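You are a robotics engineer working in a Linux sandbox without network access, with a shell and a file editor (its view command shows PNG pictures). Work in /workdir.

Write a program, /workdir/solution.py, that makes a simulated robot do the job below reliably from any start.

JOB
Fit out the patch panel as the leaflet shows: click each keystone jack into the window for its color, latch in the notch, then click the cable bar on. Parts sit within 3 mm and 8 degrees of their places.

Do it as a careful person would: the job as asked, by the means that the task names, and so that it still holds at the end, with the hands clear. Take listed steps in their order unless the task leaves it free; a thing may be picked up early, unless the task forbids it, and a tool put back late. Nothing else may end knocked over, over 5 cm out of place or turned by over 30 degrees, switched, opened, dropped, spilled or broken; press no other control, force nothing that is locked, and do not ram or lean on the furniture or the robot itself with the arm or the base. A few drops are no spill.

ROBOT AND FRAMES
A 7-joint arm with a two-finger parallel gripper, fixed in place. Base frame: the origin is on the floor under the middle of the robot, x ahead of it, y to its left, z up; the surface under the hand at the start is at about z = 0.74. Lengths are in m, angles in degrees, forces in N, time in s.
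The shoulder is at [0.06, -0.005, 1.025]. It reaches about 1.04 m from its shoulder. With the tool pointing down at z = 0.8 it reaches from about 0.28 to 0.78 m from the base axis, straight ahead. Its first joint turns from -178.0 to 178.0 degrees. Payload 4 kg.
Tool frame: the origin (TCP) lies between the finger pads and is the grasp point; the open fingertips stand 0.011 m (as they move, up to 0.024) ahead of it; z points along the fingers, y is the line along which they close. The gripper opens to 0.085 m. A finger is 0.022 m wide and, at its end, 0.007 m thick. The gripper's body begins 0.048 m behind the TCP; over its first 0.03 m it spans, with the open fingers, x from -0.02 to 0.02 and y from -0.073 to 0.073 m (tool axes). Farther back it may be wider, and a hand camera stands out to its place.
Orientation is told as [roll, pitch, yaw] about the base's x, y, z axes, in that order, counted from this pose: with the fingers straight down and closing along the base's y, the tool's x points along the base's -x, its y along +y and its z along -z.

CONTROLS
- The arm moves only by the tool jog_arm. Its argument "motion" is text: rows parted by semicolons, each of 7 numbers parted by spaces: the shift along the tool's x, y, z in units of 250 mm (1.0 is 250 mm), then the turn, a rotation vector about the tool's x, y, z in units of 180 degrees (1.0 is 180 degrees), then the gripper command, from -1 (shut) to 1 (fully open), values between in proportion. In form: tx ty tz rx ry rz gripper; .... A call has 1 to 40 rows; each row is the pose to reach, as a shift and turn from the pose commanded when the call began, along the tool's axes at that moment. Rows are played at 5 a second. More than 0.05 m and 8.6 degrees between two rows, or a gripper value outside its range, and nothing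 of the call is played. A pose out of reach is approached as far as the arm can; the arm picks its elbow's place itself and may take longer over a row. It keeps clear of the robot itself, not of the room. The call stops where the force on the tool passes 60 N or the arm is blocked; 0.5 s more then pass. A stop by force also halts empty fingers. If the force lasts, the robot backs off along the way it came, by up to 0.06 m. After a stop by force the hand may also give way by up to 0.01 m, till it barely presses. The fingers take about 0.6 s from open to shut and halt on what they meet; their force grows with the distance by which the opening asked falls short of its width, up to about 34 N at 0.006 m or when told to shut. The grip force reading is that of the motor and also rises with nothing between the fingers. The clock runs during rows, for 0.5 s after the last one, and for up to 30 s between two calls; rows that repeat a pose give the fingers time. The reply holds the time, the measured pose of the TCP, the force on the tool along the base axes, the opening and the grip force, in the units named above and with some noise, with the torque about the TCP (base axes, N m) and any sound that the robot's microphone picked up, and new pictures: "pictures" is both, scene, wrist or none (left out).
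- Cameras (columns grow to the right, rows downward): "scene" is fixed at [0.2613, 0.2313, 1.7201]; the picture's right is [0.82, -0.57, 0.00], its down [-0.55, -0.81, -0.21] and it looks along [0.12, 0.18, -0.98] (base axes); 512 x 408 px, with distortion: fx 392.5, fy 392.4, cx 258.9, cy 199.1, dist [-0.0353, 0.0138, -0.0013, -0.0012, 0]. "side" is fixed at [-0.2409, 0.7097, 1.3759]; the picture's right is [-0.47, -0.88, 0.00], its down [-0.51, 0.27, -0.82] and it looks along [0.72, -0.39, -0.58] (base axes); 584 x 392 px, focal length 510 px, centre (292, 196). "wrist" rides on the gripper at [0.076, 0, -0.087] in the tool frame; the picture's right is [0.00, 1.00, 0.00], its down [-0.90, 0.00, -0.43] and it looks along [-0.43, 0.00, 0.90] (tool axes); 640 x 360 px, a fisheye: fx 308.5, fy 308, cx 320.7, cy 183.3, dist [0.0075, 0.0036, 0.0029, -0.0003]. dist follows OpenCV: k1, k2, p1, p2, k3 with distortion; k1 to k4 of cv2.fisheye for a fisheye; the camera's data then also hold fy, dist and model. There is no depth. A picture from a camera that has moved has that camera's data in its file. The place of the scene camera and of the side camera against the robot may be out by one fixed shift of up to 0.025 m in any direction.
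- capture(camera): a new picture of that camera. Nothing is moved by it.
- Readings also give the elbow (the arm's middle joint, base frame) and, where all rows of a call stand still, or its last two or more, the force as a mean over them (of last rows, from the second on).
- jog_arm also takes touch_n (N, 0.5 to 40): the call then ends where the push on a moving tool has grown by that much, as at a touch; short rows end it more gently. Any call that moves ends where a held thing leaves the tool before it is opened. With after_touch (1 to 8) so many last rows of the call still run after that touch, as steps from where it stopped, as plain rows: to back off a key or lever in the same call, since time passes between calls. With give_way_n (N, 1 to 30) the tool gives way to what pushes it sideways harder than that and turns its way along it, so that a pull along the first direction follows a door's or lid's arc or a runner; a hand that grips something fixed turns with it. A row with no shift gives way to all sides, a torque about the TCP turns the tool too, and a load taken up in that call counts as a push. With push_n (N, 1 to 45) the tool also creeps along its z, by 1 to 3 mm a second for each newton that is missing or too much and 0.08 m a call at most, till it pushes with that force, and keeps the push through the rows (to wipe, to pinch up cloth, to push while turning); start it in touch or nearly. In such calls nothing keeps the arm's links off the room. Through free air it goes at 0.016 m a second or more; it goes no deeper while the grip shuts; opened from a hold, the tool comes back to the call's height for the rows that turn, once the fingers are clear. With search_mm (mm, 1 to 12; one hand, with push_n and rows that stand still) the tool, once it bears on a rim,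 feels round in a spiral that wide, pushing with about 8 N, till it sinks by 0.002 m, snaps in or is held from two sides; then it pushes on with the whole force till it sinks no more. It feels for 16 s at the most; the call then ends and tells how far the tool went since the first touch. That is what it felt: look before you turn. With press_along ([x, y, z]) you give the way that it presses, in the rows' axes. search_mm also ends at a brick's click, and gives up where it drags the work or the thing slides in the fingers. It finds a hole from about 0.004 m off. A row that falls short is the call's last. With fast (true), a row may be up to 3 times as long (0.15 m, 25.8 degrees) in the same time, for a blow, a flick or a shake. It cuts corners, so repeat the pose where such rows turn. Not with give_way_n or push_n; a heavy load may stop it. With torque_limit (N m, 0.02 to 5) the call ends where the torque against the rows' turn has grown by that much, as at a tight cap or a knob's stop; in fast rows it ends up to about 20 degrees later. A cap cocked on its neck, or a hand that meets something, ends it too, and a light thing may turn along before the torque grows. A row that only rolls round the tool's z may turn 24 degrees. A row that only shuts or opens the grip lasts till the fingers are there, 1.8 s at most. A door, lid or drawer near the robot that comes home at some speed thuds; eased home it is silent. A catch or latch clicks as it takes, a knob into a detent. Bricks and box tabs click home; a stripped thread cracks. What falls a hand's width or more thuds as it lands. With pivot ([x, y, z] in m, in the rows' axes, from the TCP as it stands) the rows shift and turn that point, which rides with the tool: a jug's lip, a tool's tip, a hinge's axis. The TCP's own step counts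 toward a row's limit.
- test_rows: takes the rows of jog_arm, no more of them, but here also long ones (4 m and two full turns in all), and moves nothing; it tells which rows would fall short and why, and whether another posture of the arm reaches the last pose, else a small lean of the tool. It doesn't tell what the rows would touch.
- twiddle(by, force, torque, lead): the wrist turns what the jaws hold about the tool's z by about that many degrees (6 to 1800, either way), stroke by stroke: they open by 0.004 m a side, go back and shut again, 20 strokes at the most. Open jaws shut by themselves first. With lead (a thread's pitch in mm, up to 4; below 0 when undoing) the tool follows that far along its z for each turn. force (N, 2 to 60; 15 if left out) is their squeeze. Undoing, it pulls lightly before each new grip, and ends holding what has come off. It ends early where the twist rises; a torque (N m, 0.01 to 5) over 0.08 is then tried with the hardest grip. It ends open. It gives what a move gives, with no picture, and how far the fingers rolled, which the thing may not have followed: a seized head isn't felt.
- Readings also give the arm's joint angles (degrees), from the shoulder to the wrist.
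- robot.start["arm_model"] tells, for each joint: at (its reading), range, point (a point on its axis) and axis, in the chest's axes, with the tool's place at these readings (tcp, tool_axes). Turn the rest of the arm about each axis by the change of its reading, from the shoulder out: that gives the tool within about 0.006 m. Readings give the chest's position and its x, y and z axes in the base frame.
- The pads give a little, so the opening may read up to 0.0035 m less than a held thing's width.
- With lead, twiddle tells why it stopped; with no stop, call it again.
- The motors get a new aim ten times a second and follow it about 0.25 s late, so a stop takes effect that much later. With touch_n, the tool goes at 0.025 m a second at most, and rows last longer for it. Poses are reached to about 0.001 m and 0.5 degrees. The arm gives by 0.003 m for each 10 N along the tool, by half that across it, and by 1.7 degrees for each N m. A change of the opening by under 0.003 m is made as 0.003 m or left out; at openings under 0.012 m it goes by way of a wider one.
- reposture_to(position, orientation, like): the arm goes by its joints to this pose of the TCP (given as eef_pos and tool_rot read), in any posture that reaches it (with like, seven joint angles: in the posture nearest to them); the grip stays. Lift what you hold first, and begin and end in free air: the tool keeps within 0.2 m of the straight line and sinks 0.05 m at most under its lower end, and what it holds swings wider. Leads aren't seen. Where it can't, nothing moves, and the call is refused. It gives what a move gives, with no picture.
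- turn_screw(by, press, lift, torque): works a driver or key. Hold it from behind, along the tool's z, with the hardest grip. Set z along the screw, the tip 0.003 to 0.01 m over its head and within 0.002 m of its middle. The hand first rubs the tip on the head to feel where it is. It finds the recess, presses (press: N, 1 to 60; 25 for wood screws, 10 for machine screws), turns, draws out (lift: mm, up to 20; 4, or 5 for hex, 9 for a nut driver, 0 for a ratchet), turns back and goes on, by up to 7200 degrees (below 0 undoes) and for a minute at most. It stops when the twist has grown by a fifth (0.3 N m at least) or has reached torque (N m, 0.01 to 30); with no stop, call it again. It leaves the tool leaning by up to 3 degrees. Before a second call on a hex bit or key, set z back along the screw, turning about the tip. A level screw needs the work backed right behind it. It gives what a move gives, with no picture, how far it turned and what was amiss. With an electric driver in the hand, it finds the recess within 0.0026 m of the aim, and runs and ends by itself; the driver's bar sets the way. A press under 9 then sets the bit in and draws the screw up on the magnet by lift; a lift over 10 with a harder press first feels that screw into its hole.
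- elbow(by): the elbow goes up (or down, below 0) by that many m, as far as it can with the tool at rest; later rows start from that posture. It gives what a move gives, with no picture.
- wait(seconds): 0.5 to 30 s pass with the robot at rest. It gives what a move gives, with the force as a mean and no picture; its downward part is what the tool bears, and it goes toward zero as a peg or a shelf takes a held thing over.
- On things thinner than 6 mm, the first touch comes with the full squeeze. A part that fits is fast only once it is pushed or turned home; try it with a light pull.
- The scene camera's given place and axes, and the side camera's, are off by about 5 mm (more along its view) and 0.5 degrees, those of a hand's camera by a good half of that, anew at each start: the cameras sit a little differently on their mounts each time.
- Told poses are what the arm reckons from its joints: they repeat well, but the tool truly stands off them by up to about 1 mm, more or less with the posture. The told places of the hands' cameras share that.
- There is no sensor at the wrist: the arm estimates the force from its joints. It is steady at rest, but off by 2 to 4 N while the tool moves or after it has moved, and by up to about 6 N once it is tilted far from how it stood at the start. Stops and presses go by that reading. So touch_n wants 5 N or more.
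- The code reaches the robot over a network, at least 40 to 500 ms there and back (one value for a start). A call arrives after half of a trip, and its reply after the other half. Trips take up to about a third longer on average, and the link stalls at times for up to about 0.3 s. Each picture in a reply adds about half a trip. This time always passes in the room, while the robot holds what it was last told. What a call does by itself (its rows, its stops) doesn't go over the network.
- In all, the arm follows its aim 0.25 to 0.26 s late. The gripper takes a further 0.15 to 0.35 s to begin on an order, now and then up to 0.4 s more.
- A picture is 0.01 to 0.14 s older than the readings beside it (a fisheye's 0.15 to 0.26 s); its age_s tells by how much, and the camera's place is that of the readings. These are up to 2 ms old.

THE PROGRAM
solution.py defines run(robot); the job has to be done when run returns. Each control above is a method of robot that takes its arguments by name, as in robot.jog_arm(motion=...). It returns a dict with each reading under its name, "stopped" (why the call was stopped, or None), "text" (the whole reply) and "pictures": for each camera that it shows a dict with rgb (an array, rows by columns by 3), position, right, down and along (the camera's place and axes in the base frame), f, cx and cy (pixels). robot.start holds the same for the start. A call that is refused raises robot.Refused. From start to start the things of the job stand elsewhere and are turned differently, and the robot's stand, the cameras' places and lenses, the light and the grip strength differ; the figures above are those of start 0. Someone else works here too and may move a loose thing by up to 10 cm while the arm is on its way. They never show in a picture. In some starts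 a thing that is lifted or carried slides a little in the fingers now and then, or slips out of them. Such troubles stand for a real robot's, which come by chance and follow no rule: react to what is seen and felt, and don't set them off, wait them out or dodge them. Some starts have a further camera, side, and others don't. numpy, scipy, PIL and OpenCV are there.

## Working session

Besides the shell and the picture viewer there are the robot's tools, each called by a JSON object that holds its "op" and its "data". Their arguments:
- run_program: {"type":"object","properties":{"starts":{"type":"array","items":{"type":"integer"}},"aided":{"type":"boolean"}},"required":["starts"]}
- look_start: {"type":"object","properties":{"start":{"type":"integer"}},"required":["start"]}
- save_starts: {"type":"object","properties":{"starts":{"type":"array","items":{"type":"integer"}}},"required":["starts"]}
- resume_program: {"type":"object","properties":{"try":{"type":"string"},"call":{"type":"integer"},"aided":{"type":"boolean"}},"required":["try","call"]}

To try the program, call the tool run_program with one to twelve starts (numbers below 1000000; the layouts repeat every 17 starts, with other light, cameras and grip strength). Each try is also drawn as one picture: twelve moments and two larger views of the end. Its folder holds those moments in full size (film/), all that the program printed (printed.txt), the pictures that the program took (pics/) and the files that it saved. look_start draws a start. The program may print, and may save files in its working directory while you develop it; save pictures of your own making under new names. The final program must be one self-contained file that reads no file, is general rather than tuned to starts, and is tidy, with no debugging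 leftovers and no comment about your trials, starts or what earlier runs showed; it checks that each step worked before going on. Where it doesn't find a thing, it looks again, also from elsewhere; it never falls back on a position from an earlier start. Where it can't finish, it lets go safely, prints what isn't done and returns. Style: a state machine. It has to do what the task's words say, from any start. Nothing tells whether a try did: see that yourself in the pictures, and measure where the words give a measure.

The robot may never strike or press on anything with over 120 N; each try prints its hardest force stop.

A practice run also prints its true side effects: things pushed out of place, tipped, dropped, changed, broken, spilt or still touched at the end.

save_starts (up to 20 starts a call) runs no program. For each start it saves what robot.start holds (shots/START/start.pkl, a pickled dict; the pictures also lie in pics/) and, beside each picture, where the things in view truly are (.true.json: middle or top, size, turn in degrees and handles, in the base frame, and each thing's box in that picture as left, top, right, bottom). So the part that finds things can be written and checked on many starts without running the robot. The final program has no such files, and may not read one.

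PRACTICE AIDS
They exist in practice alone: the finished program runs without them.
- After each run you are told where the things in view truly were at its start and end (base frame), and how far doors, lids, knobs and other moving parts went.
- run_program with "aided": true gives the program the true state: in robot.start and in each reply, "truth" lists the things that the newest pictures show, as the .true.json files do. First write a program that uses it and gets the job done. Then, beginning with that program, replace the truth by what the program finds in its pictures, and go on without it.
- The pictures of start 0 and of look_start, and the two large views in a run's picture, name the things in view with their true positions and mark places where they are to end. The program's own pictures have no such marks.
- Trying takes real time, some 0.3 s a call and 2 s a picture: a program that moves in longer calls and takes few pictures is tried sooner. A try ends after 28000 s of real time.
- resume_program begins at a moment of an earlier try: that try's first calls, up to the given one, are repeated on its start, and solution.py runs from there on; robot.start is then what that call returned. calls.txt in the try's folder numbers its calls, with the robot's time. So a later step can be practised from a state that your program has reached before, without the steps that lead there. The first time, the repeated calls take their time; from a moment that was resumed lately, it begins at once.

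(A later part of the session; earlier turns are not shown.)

View /tmp/s0.png

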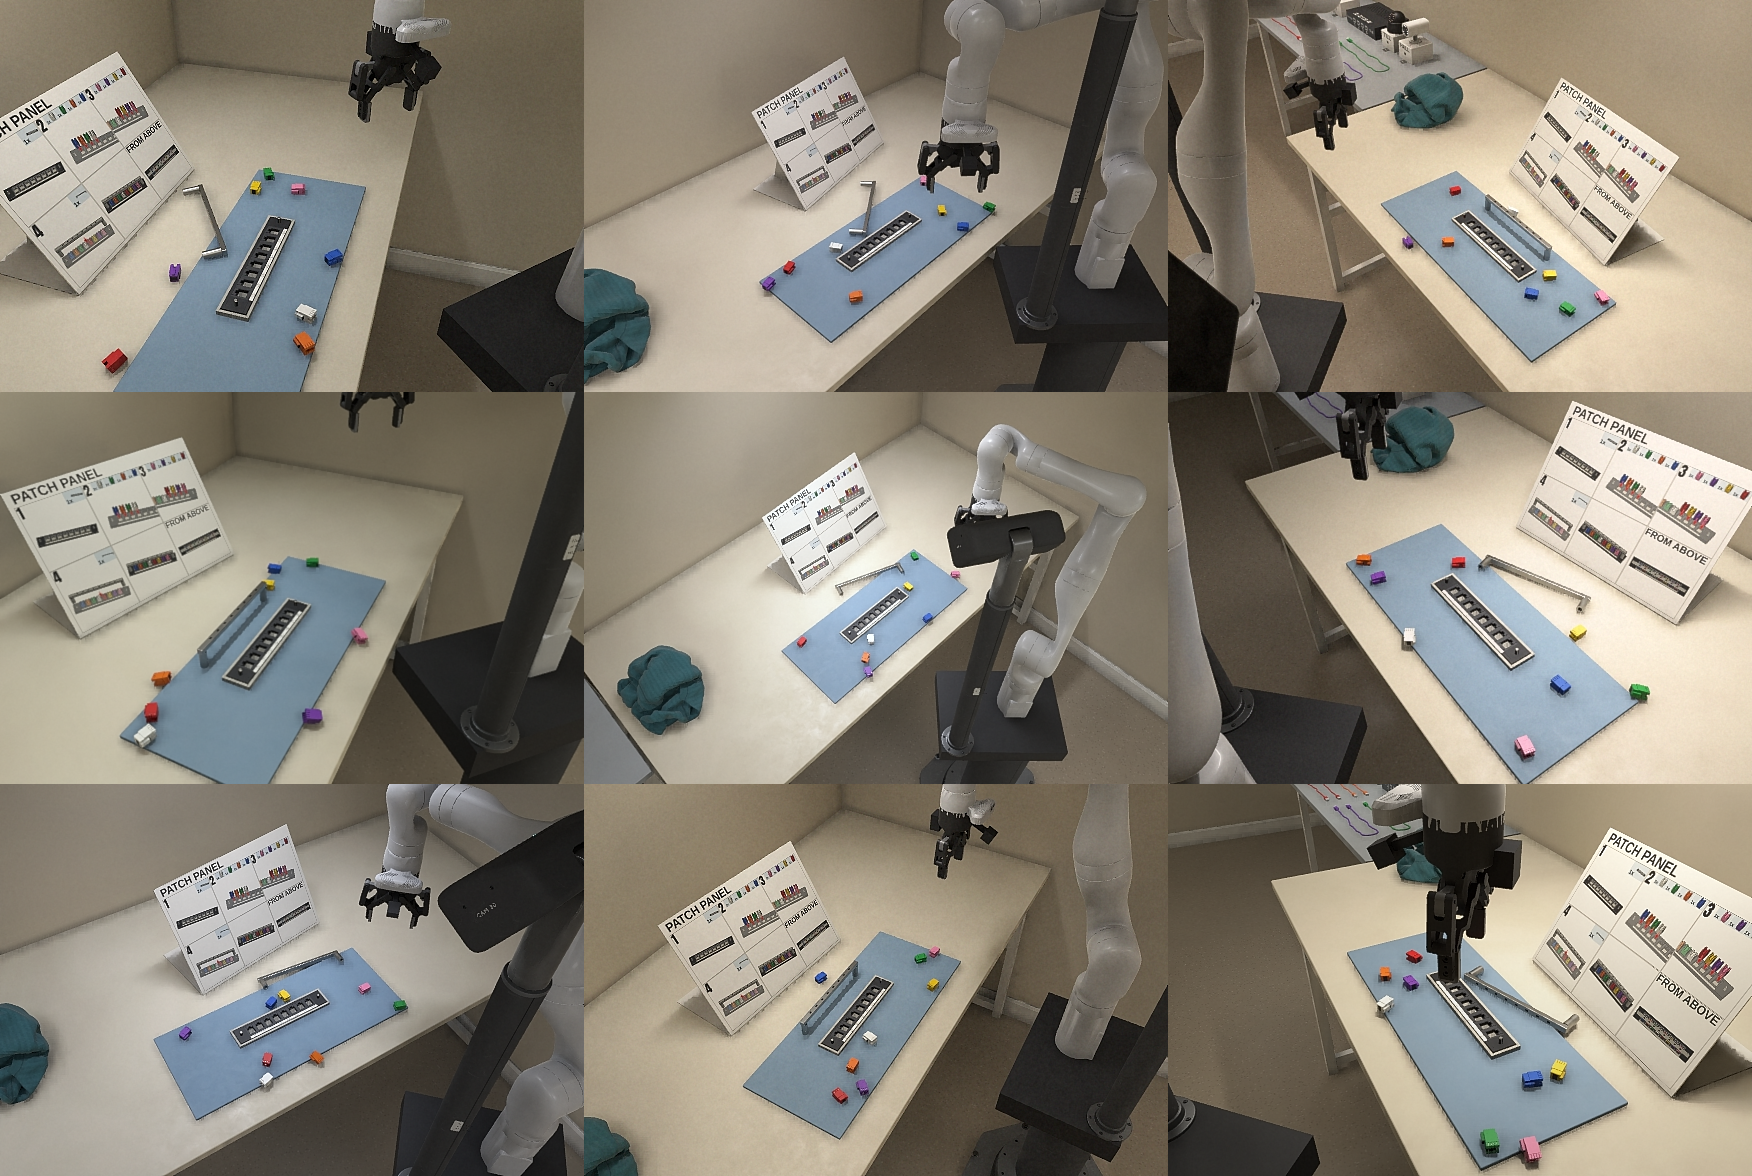

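```bash
mkdir -p /workdir/dev; cd /workdir; cat > dev/base0.py <<'EOF'
import numpy as np, cv2, pickle, os, time
from scipy.spatial.transform import Rotation as Rot, Slerp
R0=np.diag([-1.,1,-1])
def rpy2R(r): return Rot.from_euler('xyz',r,degrees=True).as_matrix()@R0
def R2rpy(R): return Rot.from_matrix(R@R0).as_euler('xyz',degrees=True)
def Rz(a): return Rot.from_euler('z',a,degrees=True).as_matrix()
def Ry(a): return Rot.from_euler('y',a,degrees=True).as_matrix()
def Rx(a): return Rot.from_euler('x',a,degrees=True).as_matrix()
CAMP=np.array([0.076,0,-0.087]); CAMA=np.array([-0.43,0,0.903])
class Arm:
    def __init__(s,robot):
        s.r=robot; s.last=robot.start; s.g=1.0; s.sync(); s.n=0
    def sync(s):
        s.p=np.array(s.last['eef_pos']); s.R=rpy2R(s.last['tool_rot'])
    def row(s,p,R,g):
        t=s.R.T@(p-s.p)/0.25; r=Rot.from_matrix(s.R.T@R).as_rotvec()/np.pi
        return ' '.join('%.6f'%v for v in [*t,*r,g])
    def play(s,poses,**kw):
        for i in range(0,len(poses),40):
            ch=poses[i:i+40]
            k=dict(kw)
            if i+40<len(poses): k.pop('pictures',None)
            s.last=s.r.jog_arm(motion=';'.join(s.row(*q) for q in ch),**k)
            s.g=ch[-1][2]
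            if s.last['stopped']:
                print('STOP',s.last['stopped']); s.sync(); return s.last
            s.p,s.R=ch[-1][0],ch[-1][1]
        return s.last
    def line(s,p,R=None,g=None,step=0.04,ast=7.5,hold=0,p0=None,R0_=None):
        p=np.array(p,float); R=s.R if R is None else R; g=s.g if g is None else g
        p0=s.p if p0 is None else p0; Ra=s.R if R0_ is None else R0_
        rv=Rot.from_matrix(Ra.T@R).as_rotvec()
        n=int(max(1,np.ceil(np.linalg.norm(p-p0)/step),np.ceil(np.degrees(np.linalg.norm(rv))/ast)))
        return [(p0+(p-p0)*k/n,Ra@Rot.from_rotvec(rv*k/n).as_matrix(),g) for k in range(1,n+1)]+[(p,R,g)]*hold
    def go(s,p,R=None,g=None,step=0.04,ast=7.5,hold=0,**kw):
        return s.play(s.line(p,R,g,step,ast,hold),**kw)
    def snap(s,name,cam='wrist'):
        r=s.r.capture(camera=cam)
        pickle.dump(dict(r),open(name+'.pkl','wb'))
        cv2.imwrite(name+'.png',r['pictures'][cam]['rgb'][:,:,::-1])
        return r
    def look(s,target,dist,yaw,pitch=0,hold=2):
        R=Rz(yaw)@Ry(pitch)@R0
        p=np.array(target)-R@(CAMP+CAMA*dist)
        return s.go(p,R,hold=hold)
EOF
cat dev/base0.py > solution.py; cat >> solution.py <<'EOF'
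def run(robot):
    print(os.getcwd())
    a=Arm(robot)
    T={t['name']:t for t in robot.start['truth']} if isinstance(robot.start['truth'],list) else robot.start['truth']
    print(T)
    P=np.array([0.396,0.438,0.759]); u=np.array([1,1,0])/2**.5
    r=a.look(P,0.35,45,25); print(r['text']); a.snap('ov')
    r=a.look(P+u*0.28+[0,0,0.1],0.33,45,-25); print(r['text']); a.snap('leaf')
    r=a.look(P+u*0.28+[0,0,0.1],0.22,45,-25); print(r['text']); a.snap('leaf2')
    r=a.look(P,0.16,45,0); print(r['text']); a.snap('panel')
    r=a.look(P,0.15,45,20); print(r['text']); a.snap('panel2')
    for yaw in (0,90,-90):
        r=a.look([0.339,0.318,0.756],0.15,yaw+6,0); print(r['text']); a.snap('blue%d'%yaw)
    a.go(a.p+[0,0,0.05])
    r=a.look([0.566,0.483,0.752],0.17,45,0); print(r['text']); a.snap('bar')
EOF
```

```text
(no output)
```

{"op": "run_program", "data": {"starts": [0], "aided": true}}

```text
start 0: the program ran to its end; ended at 33 s after 19 calls; force stops 0; side effects: none; picture: runs/003_start0/film.png
truly, at the start (base frame, m): blue keystone middle [0.339, 0.318, 0.756], turned 96.0 degrees; orange keystone middle [0.201, 0.457, 0.756], turned 12.0 degrees; green keystone middle [0.643, 0.299, 0.756], turned 167.0 degrees; white keystone middle [0.249, 0.427, 0.756], turned 34.0 degrees; red keystone middle [0.308, 0.713, 0.751], turned 16.0 degrees; yellow keystone middle [0.606, 0.347, 0.756], turned 144.0 degrees; purple keystone middle [0.445, 0.58, 0.751], turned 65.0 degrees; pink keystone middle [0.558, 0.27, 0.756], turned 65.0 degrees; cable bar middle [0.566, 0.483, 0.752], turned -9.0 degrees; panel kit board middle [0.385, 0.428, 0.748], turned -45.0 degrees; patch panel middle [0.396, 0.438, 0.759], turned -45.0 degrees
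truly, at the end (base frame, m): blue keystone middle [0.339, 0.318, 0.756], turned 96.0 degrees; orange keystone middle [0.201, 0.457, 0.756], turned 12.0 degrees; green keystone middle [0.643, 0.299, 0.756], turned 167.0 degrees; white keystone middle [0.249, 0.427, 0.756], turned 34.0 degrees; red keystone middle [0.308, 0.713, 0.751], turned 16.0 degrees; yellow keystone middle [0.606, 0.347, 0.756], turned 144.0 degrees; purple keystone middle [0.445, 0.58, 0.751], turned 65.0 degrees; pink keystone middle [0.558, 0.27, 0.756], turned 65.0 degrees; cable bar middle [0.566, 0.483, 0.752], turned -9.0 degrees; patch panel middle [0.396, 0.438, 0.759], turned -45.0 degrees; panel kit board middle [0.385, 0.428, 0.748], turned -45.0 degrees; panel leaflet middle [0.69, 0.65, 0.873], turned -47.0 degrees
, -20.7, 88.0, 22.0, 47.8, 151.2]
elbow: [0.296, 0.18, 1.3231]
joints allow a turn about the tool's z of: [360.0, -50.0]
chest position: [0.0001, 0.0001, 1.0247]
chest axes: [[1.0, 0.0, 0.0], [0.0, 1.0, 0.0], [0.0, 0.0, 1.0]]
clock: 12.9
eef_pos: [0.4238, 0.4256, 0.8007]
tool_rot: [-1.2, 16.9, 38.7]
ft_force: [1.7, -1.5, 0.2]
mean force: [1.29, -1.18, 0.74]
torque: [0.05, 0.23, -0.14]
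gripper_width: 0.0851
grip_force: 0.1
joint angles: [40.7, 62.2, -20.2, 54.6, 14.9, 82.3, 161.5]
elbow: [0.3451, 0.238, 1.223]
joints allow a turn about the tool's z of: [360.0, -20.0]
chest position: [0.0001, 0.0001, 1.0247]
chest axes: [[1.0, 0.0, 0.0], [0.0, 1.0, 0.0], [0.0, 0.0, 1.0]]
clock: 15.6
eef_pos: [0.3446, 0.2949, 0.7975]
tool_rot: [1.2, -3.2, 0.1]
ft_force: [-0.5, -0.6, -0.6]
mean force: [-0.15, -0.49, -0.78]
torque: [-0.02, -0.07, 0.11]
gripper_width: 0.0851
grip_force: 0.0
joint angles: [38.5, 34.2, -11.9, 115.3, 17.2, 29.1, 117.1]
elbow: [0.2481, 0.142, 1.3729]
joints allow a turn about the tool's z of: [360.0, -100.0]
chest position: [0.0001, 0.0001, 1.0247]
chest axes: [[1.0, 0.0, 0.0], [0.0, 1.0, 0.0], [0.0, 0.0, 1.0]]
clock: 19.7
eef_pos: [0.3334, 0.3063, 0.7972]
tool_rot: [-3.4, -1.3, 89.9]
ft_force: [0.5, -1.5, -0.1]
mean force: [0.72, -1.56, -0.3]
torque: [0.12, -0.04, 0.02]
gripper_width: 0.0851
grip_force: 0.0
joint angles: [17.1, 44.5, -48.6, 114.5, 54.2, 43.3, 170.6]
elbow: [0.341, 0.0791, 1.328]
joints allow a turn about the tool's z of: [360.0, -20.0]
chest position: [0.0001, 0.0001, 1.0247]
chest axes: [[1.0, 0.0, 0.0], [0.0, 1.0, 0.0], [0.0, 0.0, 1.0]]
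clock: 26.0
eef_pos: [0.3336, 0.2832, 0.7965]
tool_rot: [3.3, 1.1, -89.8]
ft_force: [-1.2, -1.3, -1.7]
mean force: [-1.09, -1.21, -1.55]
torque: [0.23, -0.2, -0.01]
gripper_width: 0.0851
grip_force: 0.1
joint angles: [43.2, 32.6, -5.3, 118.6, 10.4, 26.3, 33.3]
elbow: [0.228, 0.151, 1.38]
joints allow a turn about the tool's z of: [280.0, -200.0]
chest position: [0.0001, 0.0001, 1.0247]
chest axes: [[1.0, 0.0, 0.0], [0.0, 1.0, 0.0], [0.0, 0.0, 1.0]]
clock: 32.2
eef_pos: [0.5769, 0.4365, 0.8277]
tool_rot: [-1.0, -3.3, 39.2]
ft_force: [-1.3, -2.1, -1.3]
mean force: [-1.21, -2.03, -1.0]
torque: [0.13, -0.38, 0.12]
gripper_width: 0.0851
grip_force: 0.2
joint angles: [28.2, 64.1, -37.4, 48.8, 36.4, 72.6, 162.2]
elbow: [0.3948, 0.1722, 1.2121]
joints allow a turn about the tool's z of: [360.0, -20.0]
chest position: [0.0001, 0.0001, 1.0247]
chest axes: [[1.0, 0.0, 0.0], [0.0, 1.0, 0.0], [0.0, 0.0, 1.0]]
```

```bash
cd /workdir; ls runs/003_start0 runs/003_start0/pics; cat runs/003_start0/printed.txt | cut -c1-400 | head -60; cut -c1-200 runs/003_start0/calls.txt
```

```text
runs/003_start0:
bar.pkl
bar.png
blue-90.pkl
blue-90.png
blue0.pkl
blue0.png
blue90.pkl
blue90.png
calls.txt
film
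film.png
leaf.pkl
leaf.png
leaf2.pkl
leaf2.png
ov.pkl
ov.png
panel.pkl
panel.png
panel2.pkl
panel2.png
pics
printed.txt
solution.py

runs/003_start0/pics:
000_scene.json
000_scene.png
000_side.json
000_side.png
000_wrist.json
000_wrist.png
002_wrist.json
002_wrist.png
005_wrist.json
005_wrist.png
007_wrist.json
007_wrist.png
009_wrist.json
009_wrist.png
012_wrist.json
012_wrist.png
014_wrist.json
014_wrist.png
017_wrist.json
017_wrist.png
020_wrist.json
020_wrist.png
024_wrist.json
024_wrist.png
/workdir/runs/003_start0
{'blue keystone': {'name': 'blue keystone', 'centre': [0.339, 0.318, 0.756], 'size': [0.017, 0.021, 0.029], 'yaw': 96.0, 'tilt': 90, 'foot_top_z': [0.748, 0.765]}, 'orange keystone': {'name': 'orange keystone', 'centre': [0.201, 0.457, 0.756], 'size': [0.017, 0.021, 0.029], 'yaw': 12.0, 'tilt': 90, 'foot_top_z': [0.748, 0.765]}, 'green keystone': {'name': 'green keystone', 'centre': [0.643, 0.299,
clock: 2.9
eef_pos: [0.4139, 0.4228, 0.9978]
tool_rot: [-1.3, 21.6, 38.3]
ft_force: [0.7, -3.1, 1.8]
torque: [0.53, -0.17, -0.09]
gripper_width: 0.0851
grip_force: 0.2
joint angles: [43.7, 58.1, -23.2, 27.4, 14.6, 117.3, 162.8]
elbow: [0.3209, 0.242, 1.2489]
out of reach, approached as far as the arm can: row 7 (row 7: joint 6 at its end (1 is at the shoulder); short by 0.036 m and 7.0 degrees)
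joints allow a turn about the tool's z of: [350.0, -10.0]
chest position: [0.0001, 0.0001, 1.0247]
chest axes: [[1.0, 0.0, 0.0], [0.0, 1.0, 0.0], [0.0, 0.0, 1.0]]
clock: 5.8
eef_pos: [0.4915, 0.4862, 1.0284]
tool_rot: [-1.2, -28.3, 39.6]
ft_force: [-2.0, -2.0, -2.2]
mean force: [-1.9, -1.89, -2.38]
torque: [0.27, -0.4, -0.08]
gripper_width: 0.0851
grip_force: 0.0
joint angles: [39.5, 31.1, -20.4, 76.8, 25.2, 48.6, 152.0]
elbow: [0.23, 0.1321, 1.3862]
joints allow a turn about the tool's z of: [360.0, -40.0]
chest position: [0.0001, 0.0001, 1.0247]
chest axes: [[1.0, 0.0, 0.0], [0.0, 1.0, 0.0], [0.0, 0.0, 1.0]]
clock: 7.9
eef_pos: [0.5613, 0.5408, 0.9634]
tool_rot: [-1.3, -28.2, 39.6]
ft_force: [-2.3, -0.8, -1.1]
mean force: [-1.24, -0.44, -1.28]
torque: [0.1, -0.31, 0.08]
gripper_width: 0.0851
grip_force: 0.1
joint angles: [40.8, 45.7, -19.2, 62.2, 27.5, 48.4, 154.3]
elbow: [0.2911, 0.1912, 1.3202]
joints allow a turn about the tool's z of: [360.0, -30.0]
chest position: [0.0001, 0.0001, 1.0247]
chest axes: [[1.0, 0.0, 0.0], [0.0, 1.0, 0.0], [0.0, 0.0, 1.0]]
clock: 10.8
eef_pos: [0.407, 0.4126, 0.8155]
tool_rot: [-0.9, -3.4, 39.0]
ft_force: [1.5, -1.3, -1.6]
mean force: [1.1, -1.18, -1.66]
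torque: [0.16, 0.15, 0.15]
gripper_width: 0.0851
grip_force: 0.0
joint angles: [38.5, 45.1, -20.7, 88.0, 22.0, 47.8, 151.2]
elbow: [0.296, 0.18, 1.3231]
joints allow a turn about the tool's z of: [360.0, -50.0]
chest position: [0.0001, 0.0001, 1.0247]
chest axes: [[1.0, 0.0, 0.0], [0.0, 1.0, 0.0], [0.0, 0.0, 1.0]]
clock: 12.9
eef_pos: [0.4238, 0.4256, 0.8007]
tool_rot: [-1.2, 16.9, 38.7]
ft_force: [1.7, -1.5, 0.2]
mean force: [1.29, -1.18, 0.74]
torque: [0.05, 0.23, -0.14]
1 2.9 s jog_arm
2 3.1 s capture
3 5.8 s jog_arm
4 6.0 s capture
5 7.9 s jog_arm
6 8.1 s capture
7 10.8 s jog_arm
8 11.0 s capture
9 12.9 s jog_arm
10 13.1 s capture
11 15.6 s jog_arm
12 15.8 s capture
13 19.7 s jog_arm
14 19.9 s capture
15 26.0 s jog_arm
16 26.2 s capture
17 27.5 s jog_arm
18 32.2 s jog_arm
19 32.4 s capture
```

```bash
cd /workdir; cat > dev/mont.py <<'EOF'
import sys,cv2,numpy as np
# usage: mont.py out cols scale [crop x0,y0,x1,y1|-] files...
out,cols,sc,crop=sys.argv[1],int(sys.argv[2]),float(sys.argv[3]),sys.argv[4]
ims=[]
for f in sys.argv[5:]:
    i=cv2.imread(f)
    if crop!='-':
        x0,y0,x1,y1=map(int,crop.split(',')); i=i[y0:y1,x0:x1]
    i=cv2.resize(i,None,fx=sc,fy=sc,interpolation=cv2.INTER_CUBIC if sc>1 else cv2.INTER_AREA)
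    if len(sys.argv)>6: cv2.putText(i,f.split('/')[-1][:-4],(3,14),0,0.5,(0,255,255),1)
    ims.append(i)
h=max(i.shape[0] for i in ims); w=max(i.shape[1] for i in ims)
ims=[np.pad(i,((0,h-i.shape[0]),(0,w-i.shape[1]),(0,0))) for i in ims]
while len(ims)%cols: ims.append(np.zeros_like(ims[0]))
cv2.imwrite(out,np.vstack([np.hstack(ims[k:k+cols]) for k in range(0,len(ims),cols)]))
EOF
cd runs/003_start0; python3 ../../dev/mont.py /tmp/a.png 1 2.5 - leaf2.png; python3 ../../dev/mont.py /tmp/b.png 2 1.5 - ov.png panel.png panel2.png bar.png;  python3 ../../dev/mont.py /tmp/c.png 3 4 260,110,420,260 blue0.png blue90.png blue-90.png
```

```text
(no output)
```

View /tmp/a.png

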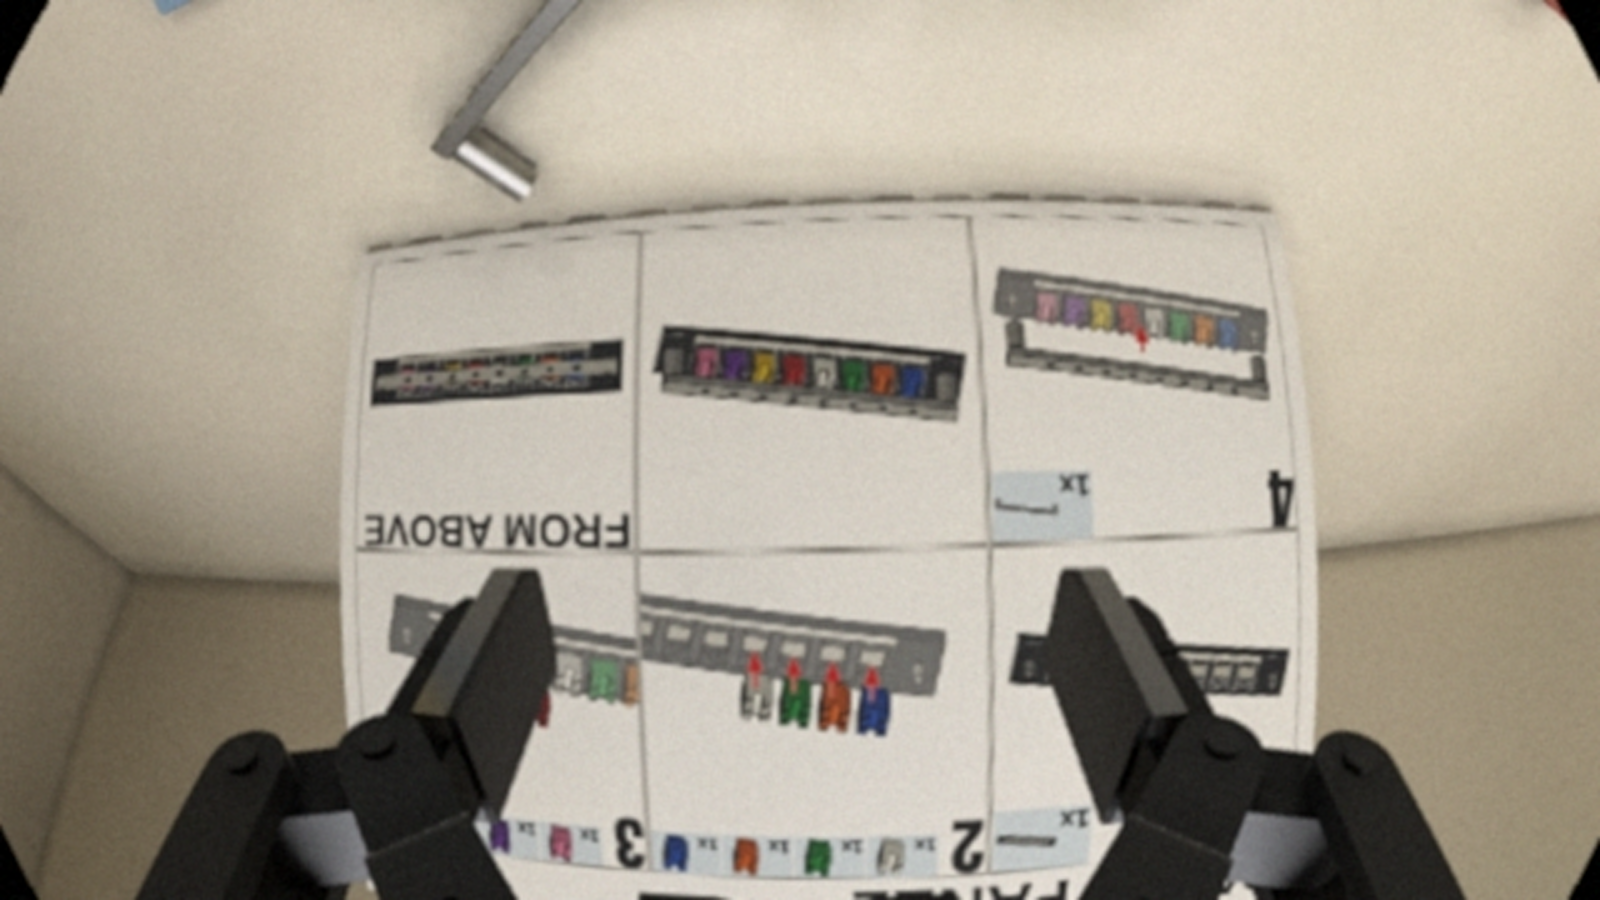

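View /tmp/b.png

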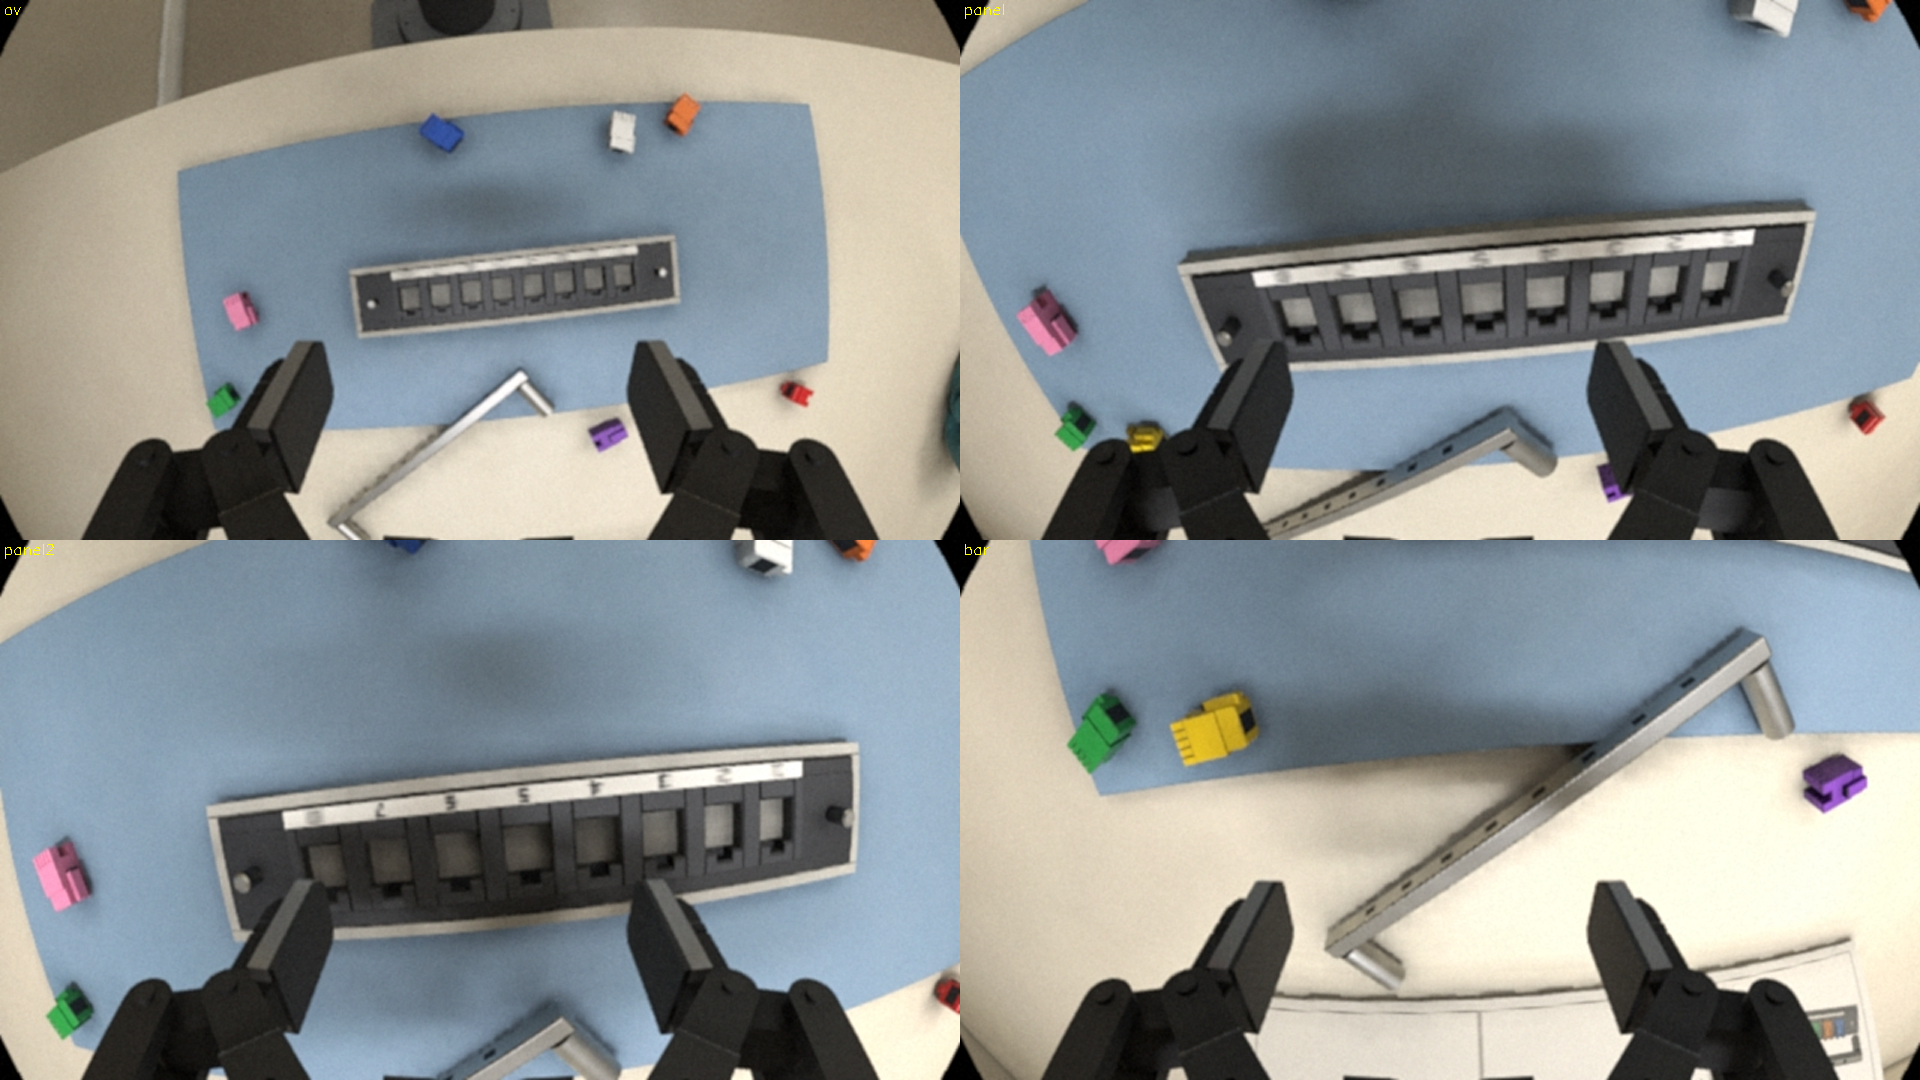

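View /tmp/c.png

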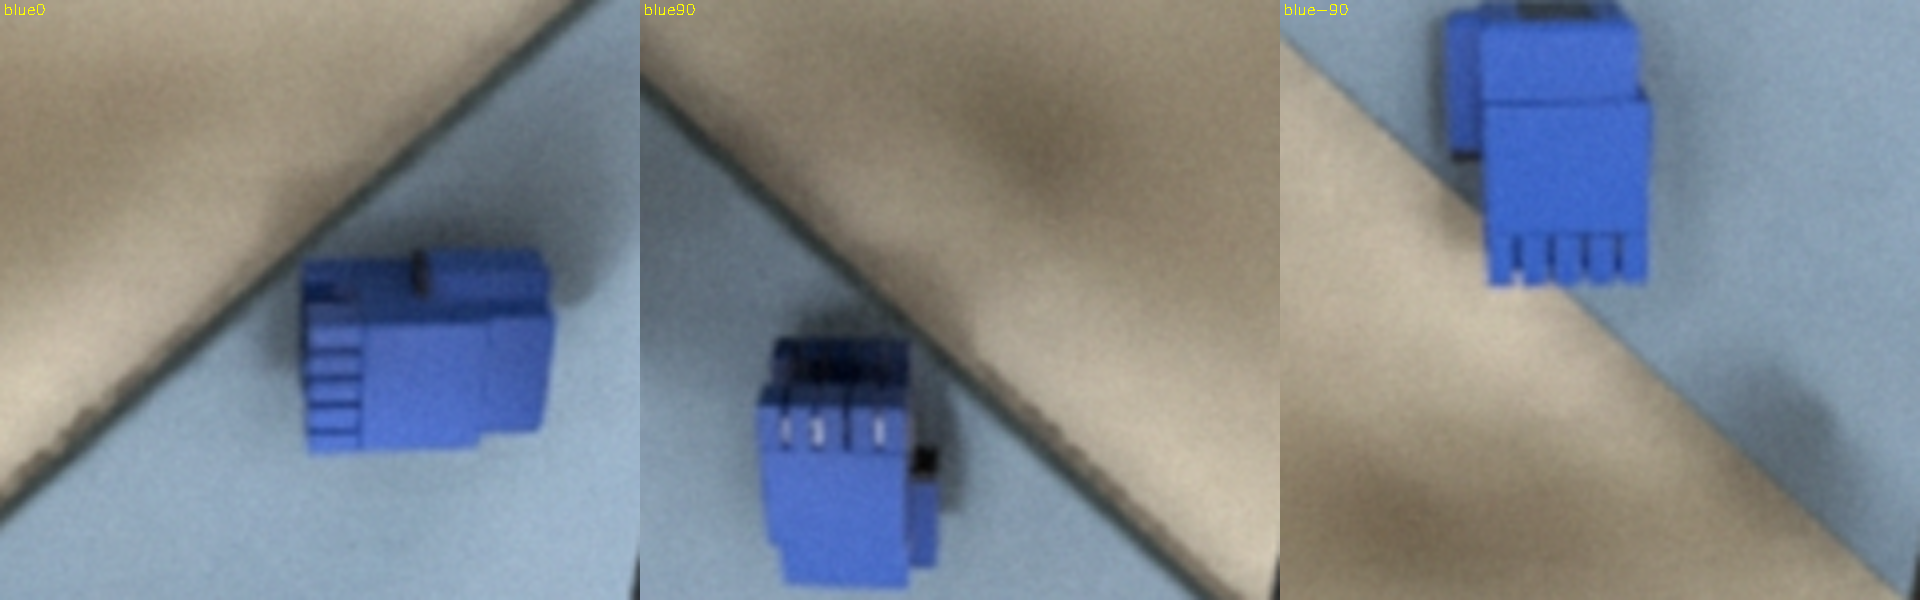

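```bash
cd /workdir; cat > /tmp/lf.py <<'EOF'
import cv2,numpy as np,json,pickle
out=[]
for i in range(17):
    s=pickle.load(open(f'shots/{i}/start.pkl','rb'))
    T={}
    for c in ['scene','side','wrist']:
        for t in json.load(open(f'shots/{i}/pics/000_{c}.true.json'))['things']: T[t['name']]=t
    if 'patch panel' in T: P=np.array(T['patch panel']['centre']);yaw=T['patch panel']['yaw']
    else: P=np.array([.255,.438,.759]);yaw=-45
    a=np.radians(yaw);ex=np.array([np.cos(a),np.sin(a),0]);ey=np.array([-np.sin(a),np.cos(a),0])
    c=s['pictures']['scene']
    C=P+ey*.358+ex*.058; C[2]=.873
    up=ey*np.cos(1.05)+np.array([0,0,np.sin(1.05)])
    u,v=np.meshgrid(np.linspace(-.26,.26,420),np.linspace(.17,-.17,275))
    X=C+u[...,None]*ex+v[...,None]*up-c['position']
    x=X@c['right']/(X@c['along']);y=X@c['down']/(X@c['along'])
    out.append(cv2.remap(c['rgb'],(x*c['f']+c['cx']).astype('f'),(y*c['f']+c['cy']).astype('f'),cv2.INTER_CUBIC)[:,:,::-1])
out+= [out[0]*0]*3
cv2.imwrite('/tmp/a.png',np.vstack([np.hstack(out[k:k+4]) for k in range(0,20,4)])[:1375])
EOF
python3 /tmp/lf.py; ls runs/003_start0/film
```

```text
00_0s.png
01_6s.png
02_6s.png
03_11s.png
04_11s.png
05_20s.png
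06_20s.png
07_26s.png
08_26s.png
09_32s.png
10_32s.png
11_33s.png
```

View /tmp/a.png

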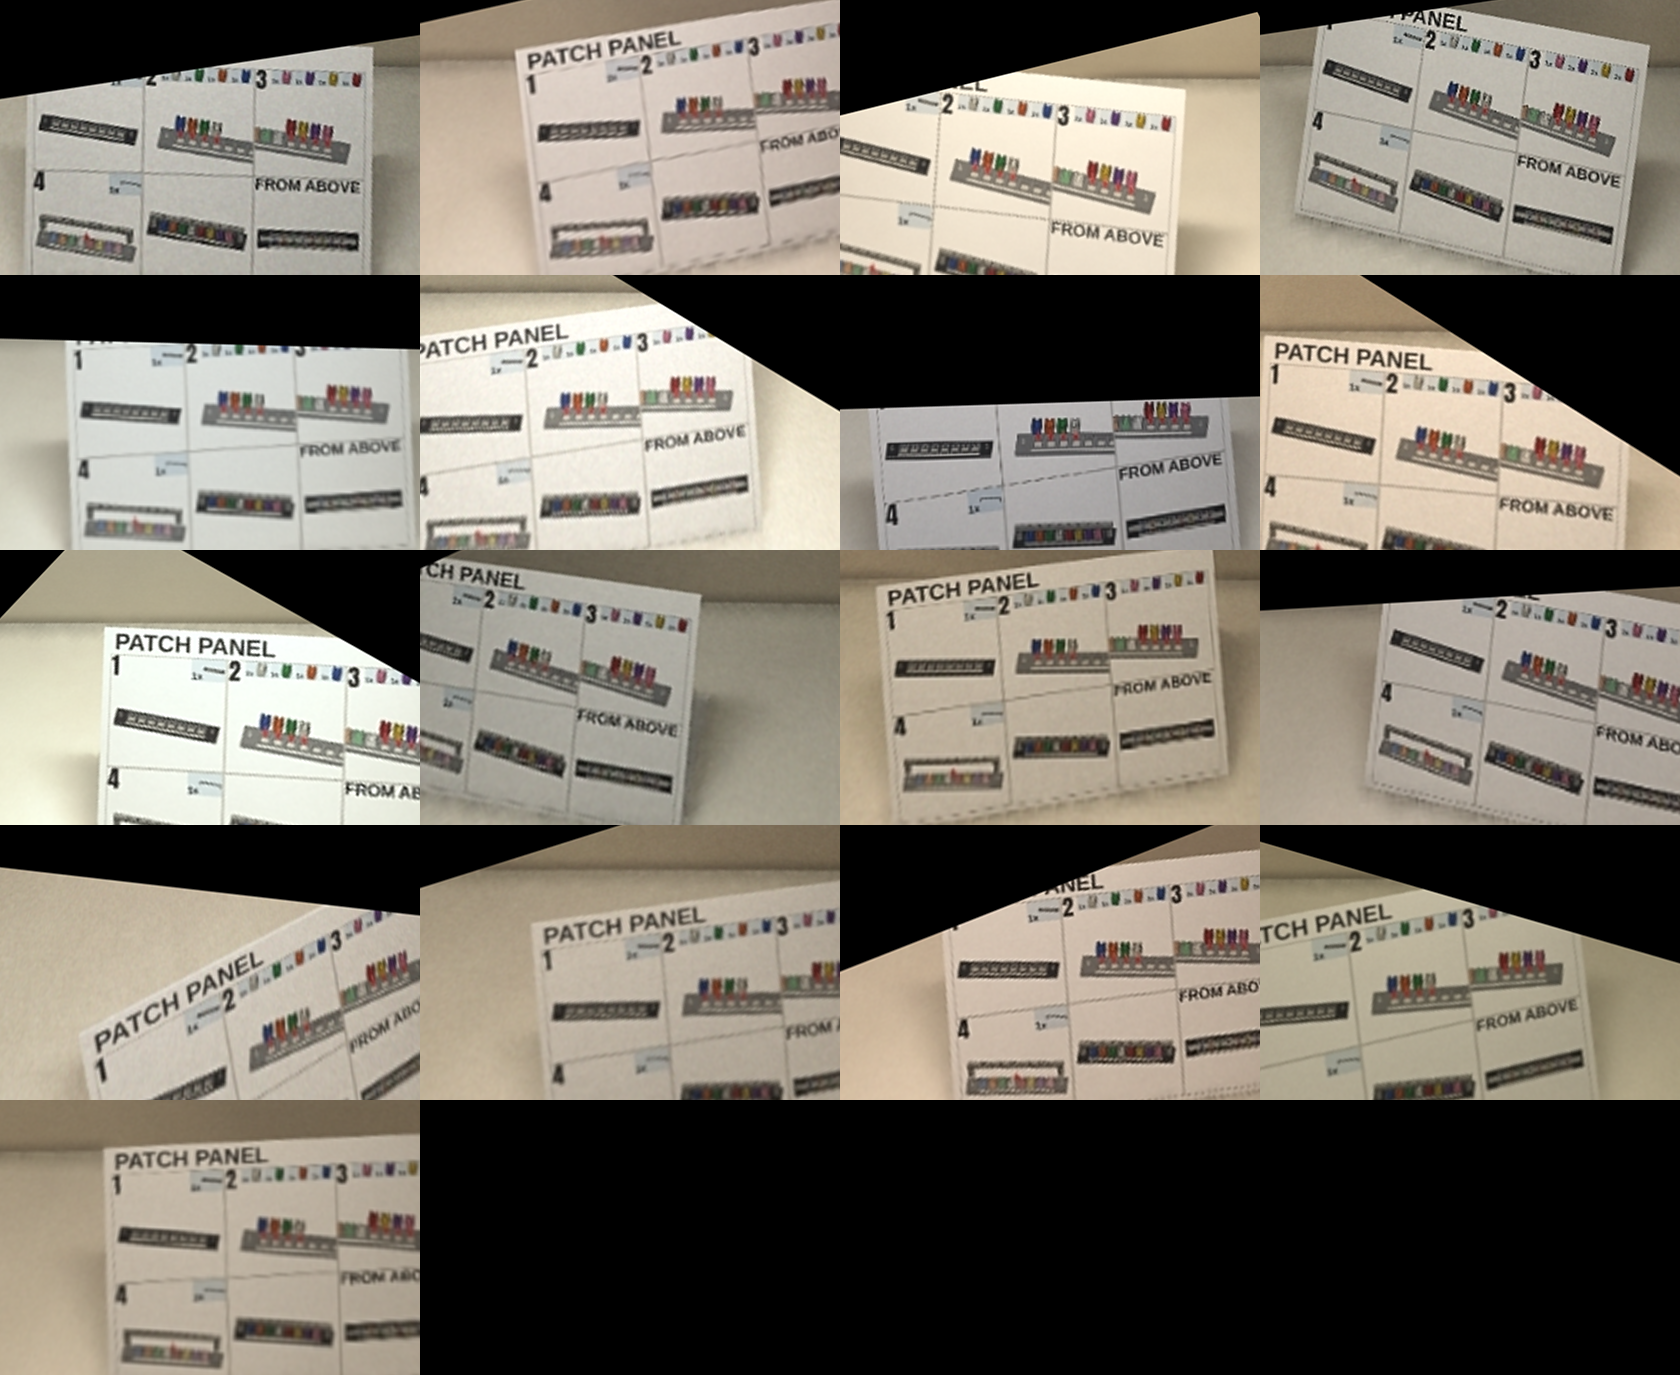

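View /workdir/runs/003_start0/film.png

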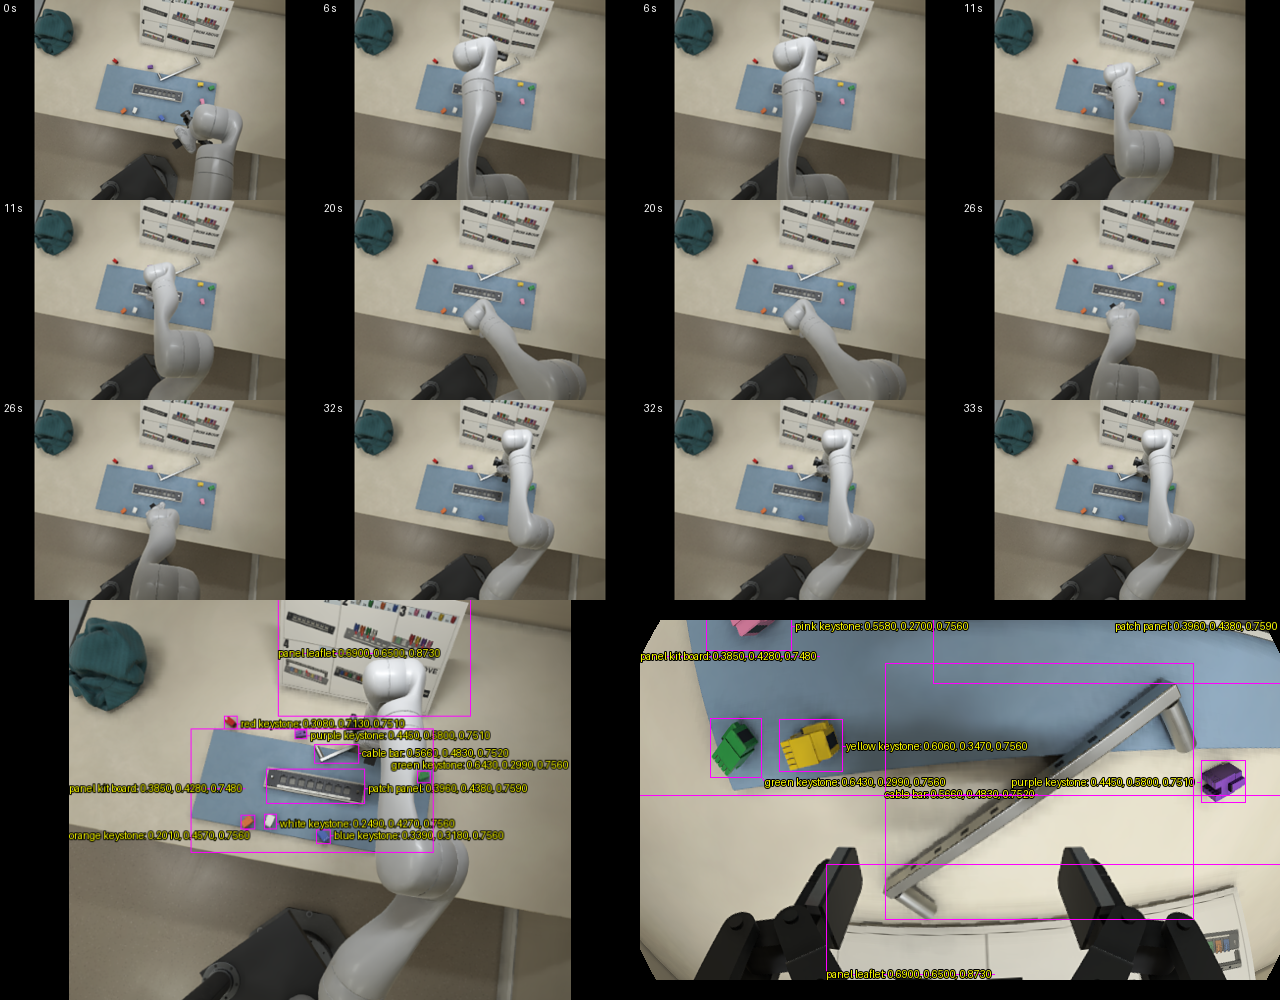

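```bash
cd /workdir; cat > dev/base1.py <<'EOF'
import numpy as np, cv2, pickle, os, time
from scipy.spatial.transform import Rotation as Rot
R0=np.diag([-1.,1,-1]); UP=np.array([0,0,1.])
def rpy2R(r): return Rot.from_euler('xyz',r,degrees=True).as_matrix()@R0
def R2rpy(R): return Rot.from_matrix(R@R0).as_euler('xyz',degrees=True)
def Rz(a): return Rot.from_euler('z',a,degrees=True).as_matrix()
def Ry(a): return Rot.from_euler('y',a,degrees=True).as_matrix()
def Rx(a): return Rot.from_euler('x',a,degrees=True).as_matrix()
def expm(v): return cv2.Rodrigues(np.asarray(v,float))[0]
def logm(R): return Rot.from_matrix(R).as_rotvec()
def wrap(a): return (a+180)%360-180
CAMP=np.array([0.076,0,-0.087]); CAMA=np.array([-0.43,0,0.903])
def swing_twist(R):
    d=-R[:,2]; ax=np.cross(UP,d); n=np.linalg.norm(ax)
    sw=ax/n*np.arctan2(n,d[2]) if n>1e-9 else np.zeros(3)
    T=expm(sw).T@R@R0
    return sw,np.degrees(np.arctan2(T[1,0],T[0,0]))
class Arm:
    def __init__(s,robot):
        s.r=robot; s.last=robot.start; s.g=1.0; s.sync(); s.n=0
    def sync(s):
        s.p=np.array(s.last['eef_pos']); s.R=rpy2R(s.last['tool_rot']); s.q=np.array(s.last['joint angles'])
    def row(s,p,R,g):
        t=s.R.T@(p-s.p)/0.25; r=logm(s.R.T@R)/np.pi
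        return ' '.join('%.6f'%v for v in [*t,*r,g])
    def play(s,poses,**kw):
        for i in range(0,len(poses),40):
            ch=poses[i:i+40]
            s.last=s.r.jog_arm(motion=';'.join(s.row(*q) for q in ch),**kw)
            s.g=ch[-1][2]; s.sync()
            if s.last['stopped'] or 'out of reach' in s.last['text']:
                print('STOP',s.last['stopped'],[l for l in s.last['text'].split('\n') if 'reach' in l]); return s.last
        return s.last
    def line(s,p,R=None,g=None,step=0.04,ast=7.,hold=0):
        p=np.array(p,float); R=s.R if R is None else R; g=s.g if g is None else g
        sw0,t0=swing_twist(s.R); sw1,t1=swing_twist(R)
        az0=np.degrees(np.arctan2(s.p[1],s.p[0]-.06)); az1=np.degrees(np.arctan2(p[1],p[0]-.06))
        e0=wrap(180+t0-az0); e0=s.q[6]+wrap(e0-s.q[6])
        e1=wrap(180+t1-az1)
        dt=e1-e0+az1-az0
        if abs(wrap(t1-t0))<15 and abs(e0+wrap(t1-t0)-az1+az0)<190: dt=wrap(t1-t0)
        n=int(max(1,np.ceil(np.linalg.norm(p-s.p)/step),np.ceil((abs(dt)+np.degrees(np.linalg.norm(sw1-sw0)))/ast)))
        return [(s.p+(p-s.p)*k/n,expm(sw0+(sw1-sw0)*k/n)@Rz(t0+dt*k/n)@R0,g) for k in range(1,n+1)]+[(p,R,g)]*hold
    def go(s,p,R=None,g=None,step=0.04,ast=7.,hold=0,fine=False,**kw):
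        R=s.R if R is None else R
        r=s.play(s.line(p,R,g,step,ast,hold),**kw)
        if fine: r=s.play(s.line(p,R,g,step,ast,1))
        return r
    def grip(s,w,hold=3):
        g=-1 if w<=0 else w/0.085*2-1
        return s.play([(s.p,s.R,g)]*hold)
    def snap(s,name,cam='wrist'):
        r=s.r.capture(camera=cam)
        d=dict(r); d['arm']=dict(s.last)
        pickle.dump(d,open(name+'.pkl','wb'))
        cv2.imwrite(name+'.png',r['pictures'][cam]['rgb'][:,:,::-1])
        return r
    def look(s,target,dist,yaw,pitch=0,hold=2,up=0):
        R=Rz(yaw)@Ry(pitch)@R0
        d=Ry(up)@CAMA
        p=np.array(target)-R@(CAMP+d*dist)
        assert p[2]>0.785,p
        return s.go(p,R,hold=hold)
    def say(s,tag):
        l=s.last
        extra=[x for x in l['text'].split('\n') if x.split(':')[0] not in ('clock','eef_pos','tool_rot','ft_force','mean force','torque','gripper_width','grip_force','joint angles','elbow','chest position','chest axes',"joints allow a turn about the tool's z of")]
        print(tag,l['clock'],l['eef_pos'],l['tool_rot'],'F',l.get('mean force',l['ft_force']),'T',l['torque'],'w',l['gripper_width'],l['grip_force'],'q',l['joint angles'],extra)
EOF
cat dev/base1.py > solution.py; cat >> solution.py <<'EOF'
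def run(robot):
    a=Arm(robot)
    P=np.array([0.396,0.438,0.757]); u=np.array([1,1,0])/2**.5; v=np.array([1,-1,0])/2**.5
    k=0
    for yaw,pitch,d,off in [(-45,0,.17,0),(-45,25,.16,.07),(-45,0,.15,-.07),(-135,0,.17,0),(-135,25,.15,.07),(-135,-20,.17,-.07),(135,0,.17,0),(135,25,.15,-.08),(135,-25,.17,.05),(70,0,.15,.06),(70,20,.15,-.06),(70,-25,.17,0)]:
        a.look(P+v*off,d,yaw,pitch); a.say('p%d'%k); a.snap('p%02d'%k); k+=1
    B=[0.339,0.318,0.756]
    k=0
    for yaw,pitch,d,up in [(96,0,.11,22),(141,-20,.10,22),(186,0,.11,22),(186,-25,.10,22),(231,-20,.1,22),(276,0,.11,22),(276,-25,.1,22),(321,-20,.1,22),(366,-20,.1,22),(321,25,.14,0)]:
        a.look(B,d,yaw,pitch,up=up); a.say('b%d'%k); a.snap('b%02d'%k); k+=1
    a.snap('side','side')
    a.go(a.p+[0,0,.05],Rz(-45)@R0)
    for w in (0.06,0.04,0.03,0.017,0):
        a.grip(w); a.say('g'); a.snap('g%02d'%(w*1000))
EOF
```

```text
(no output)
```

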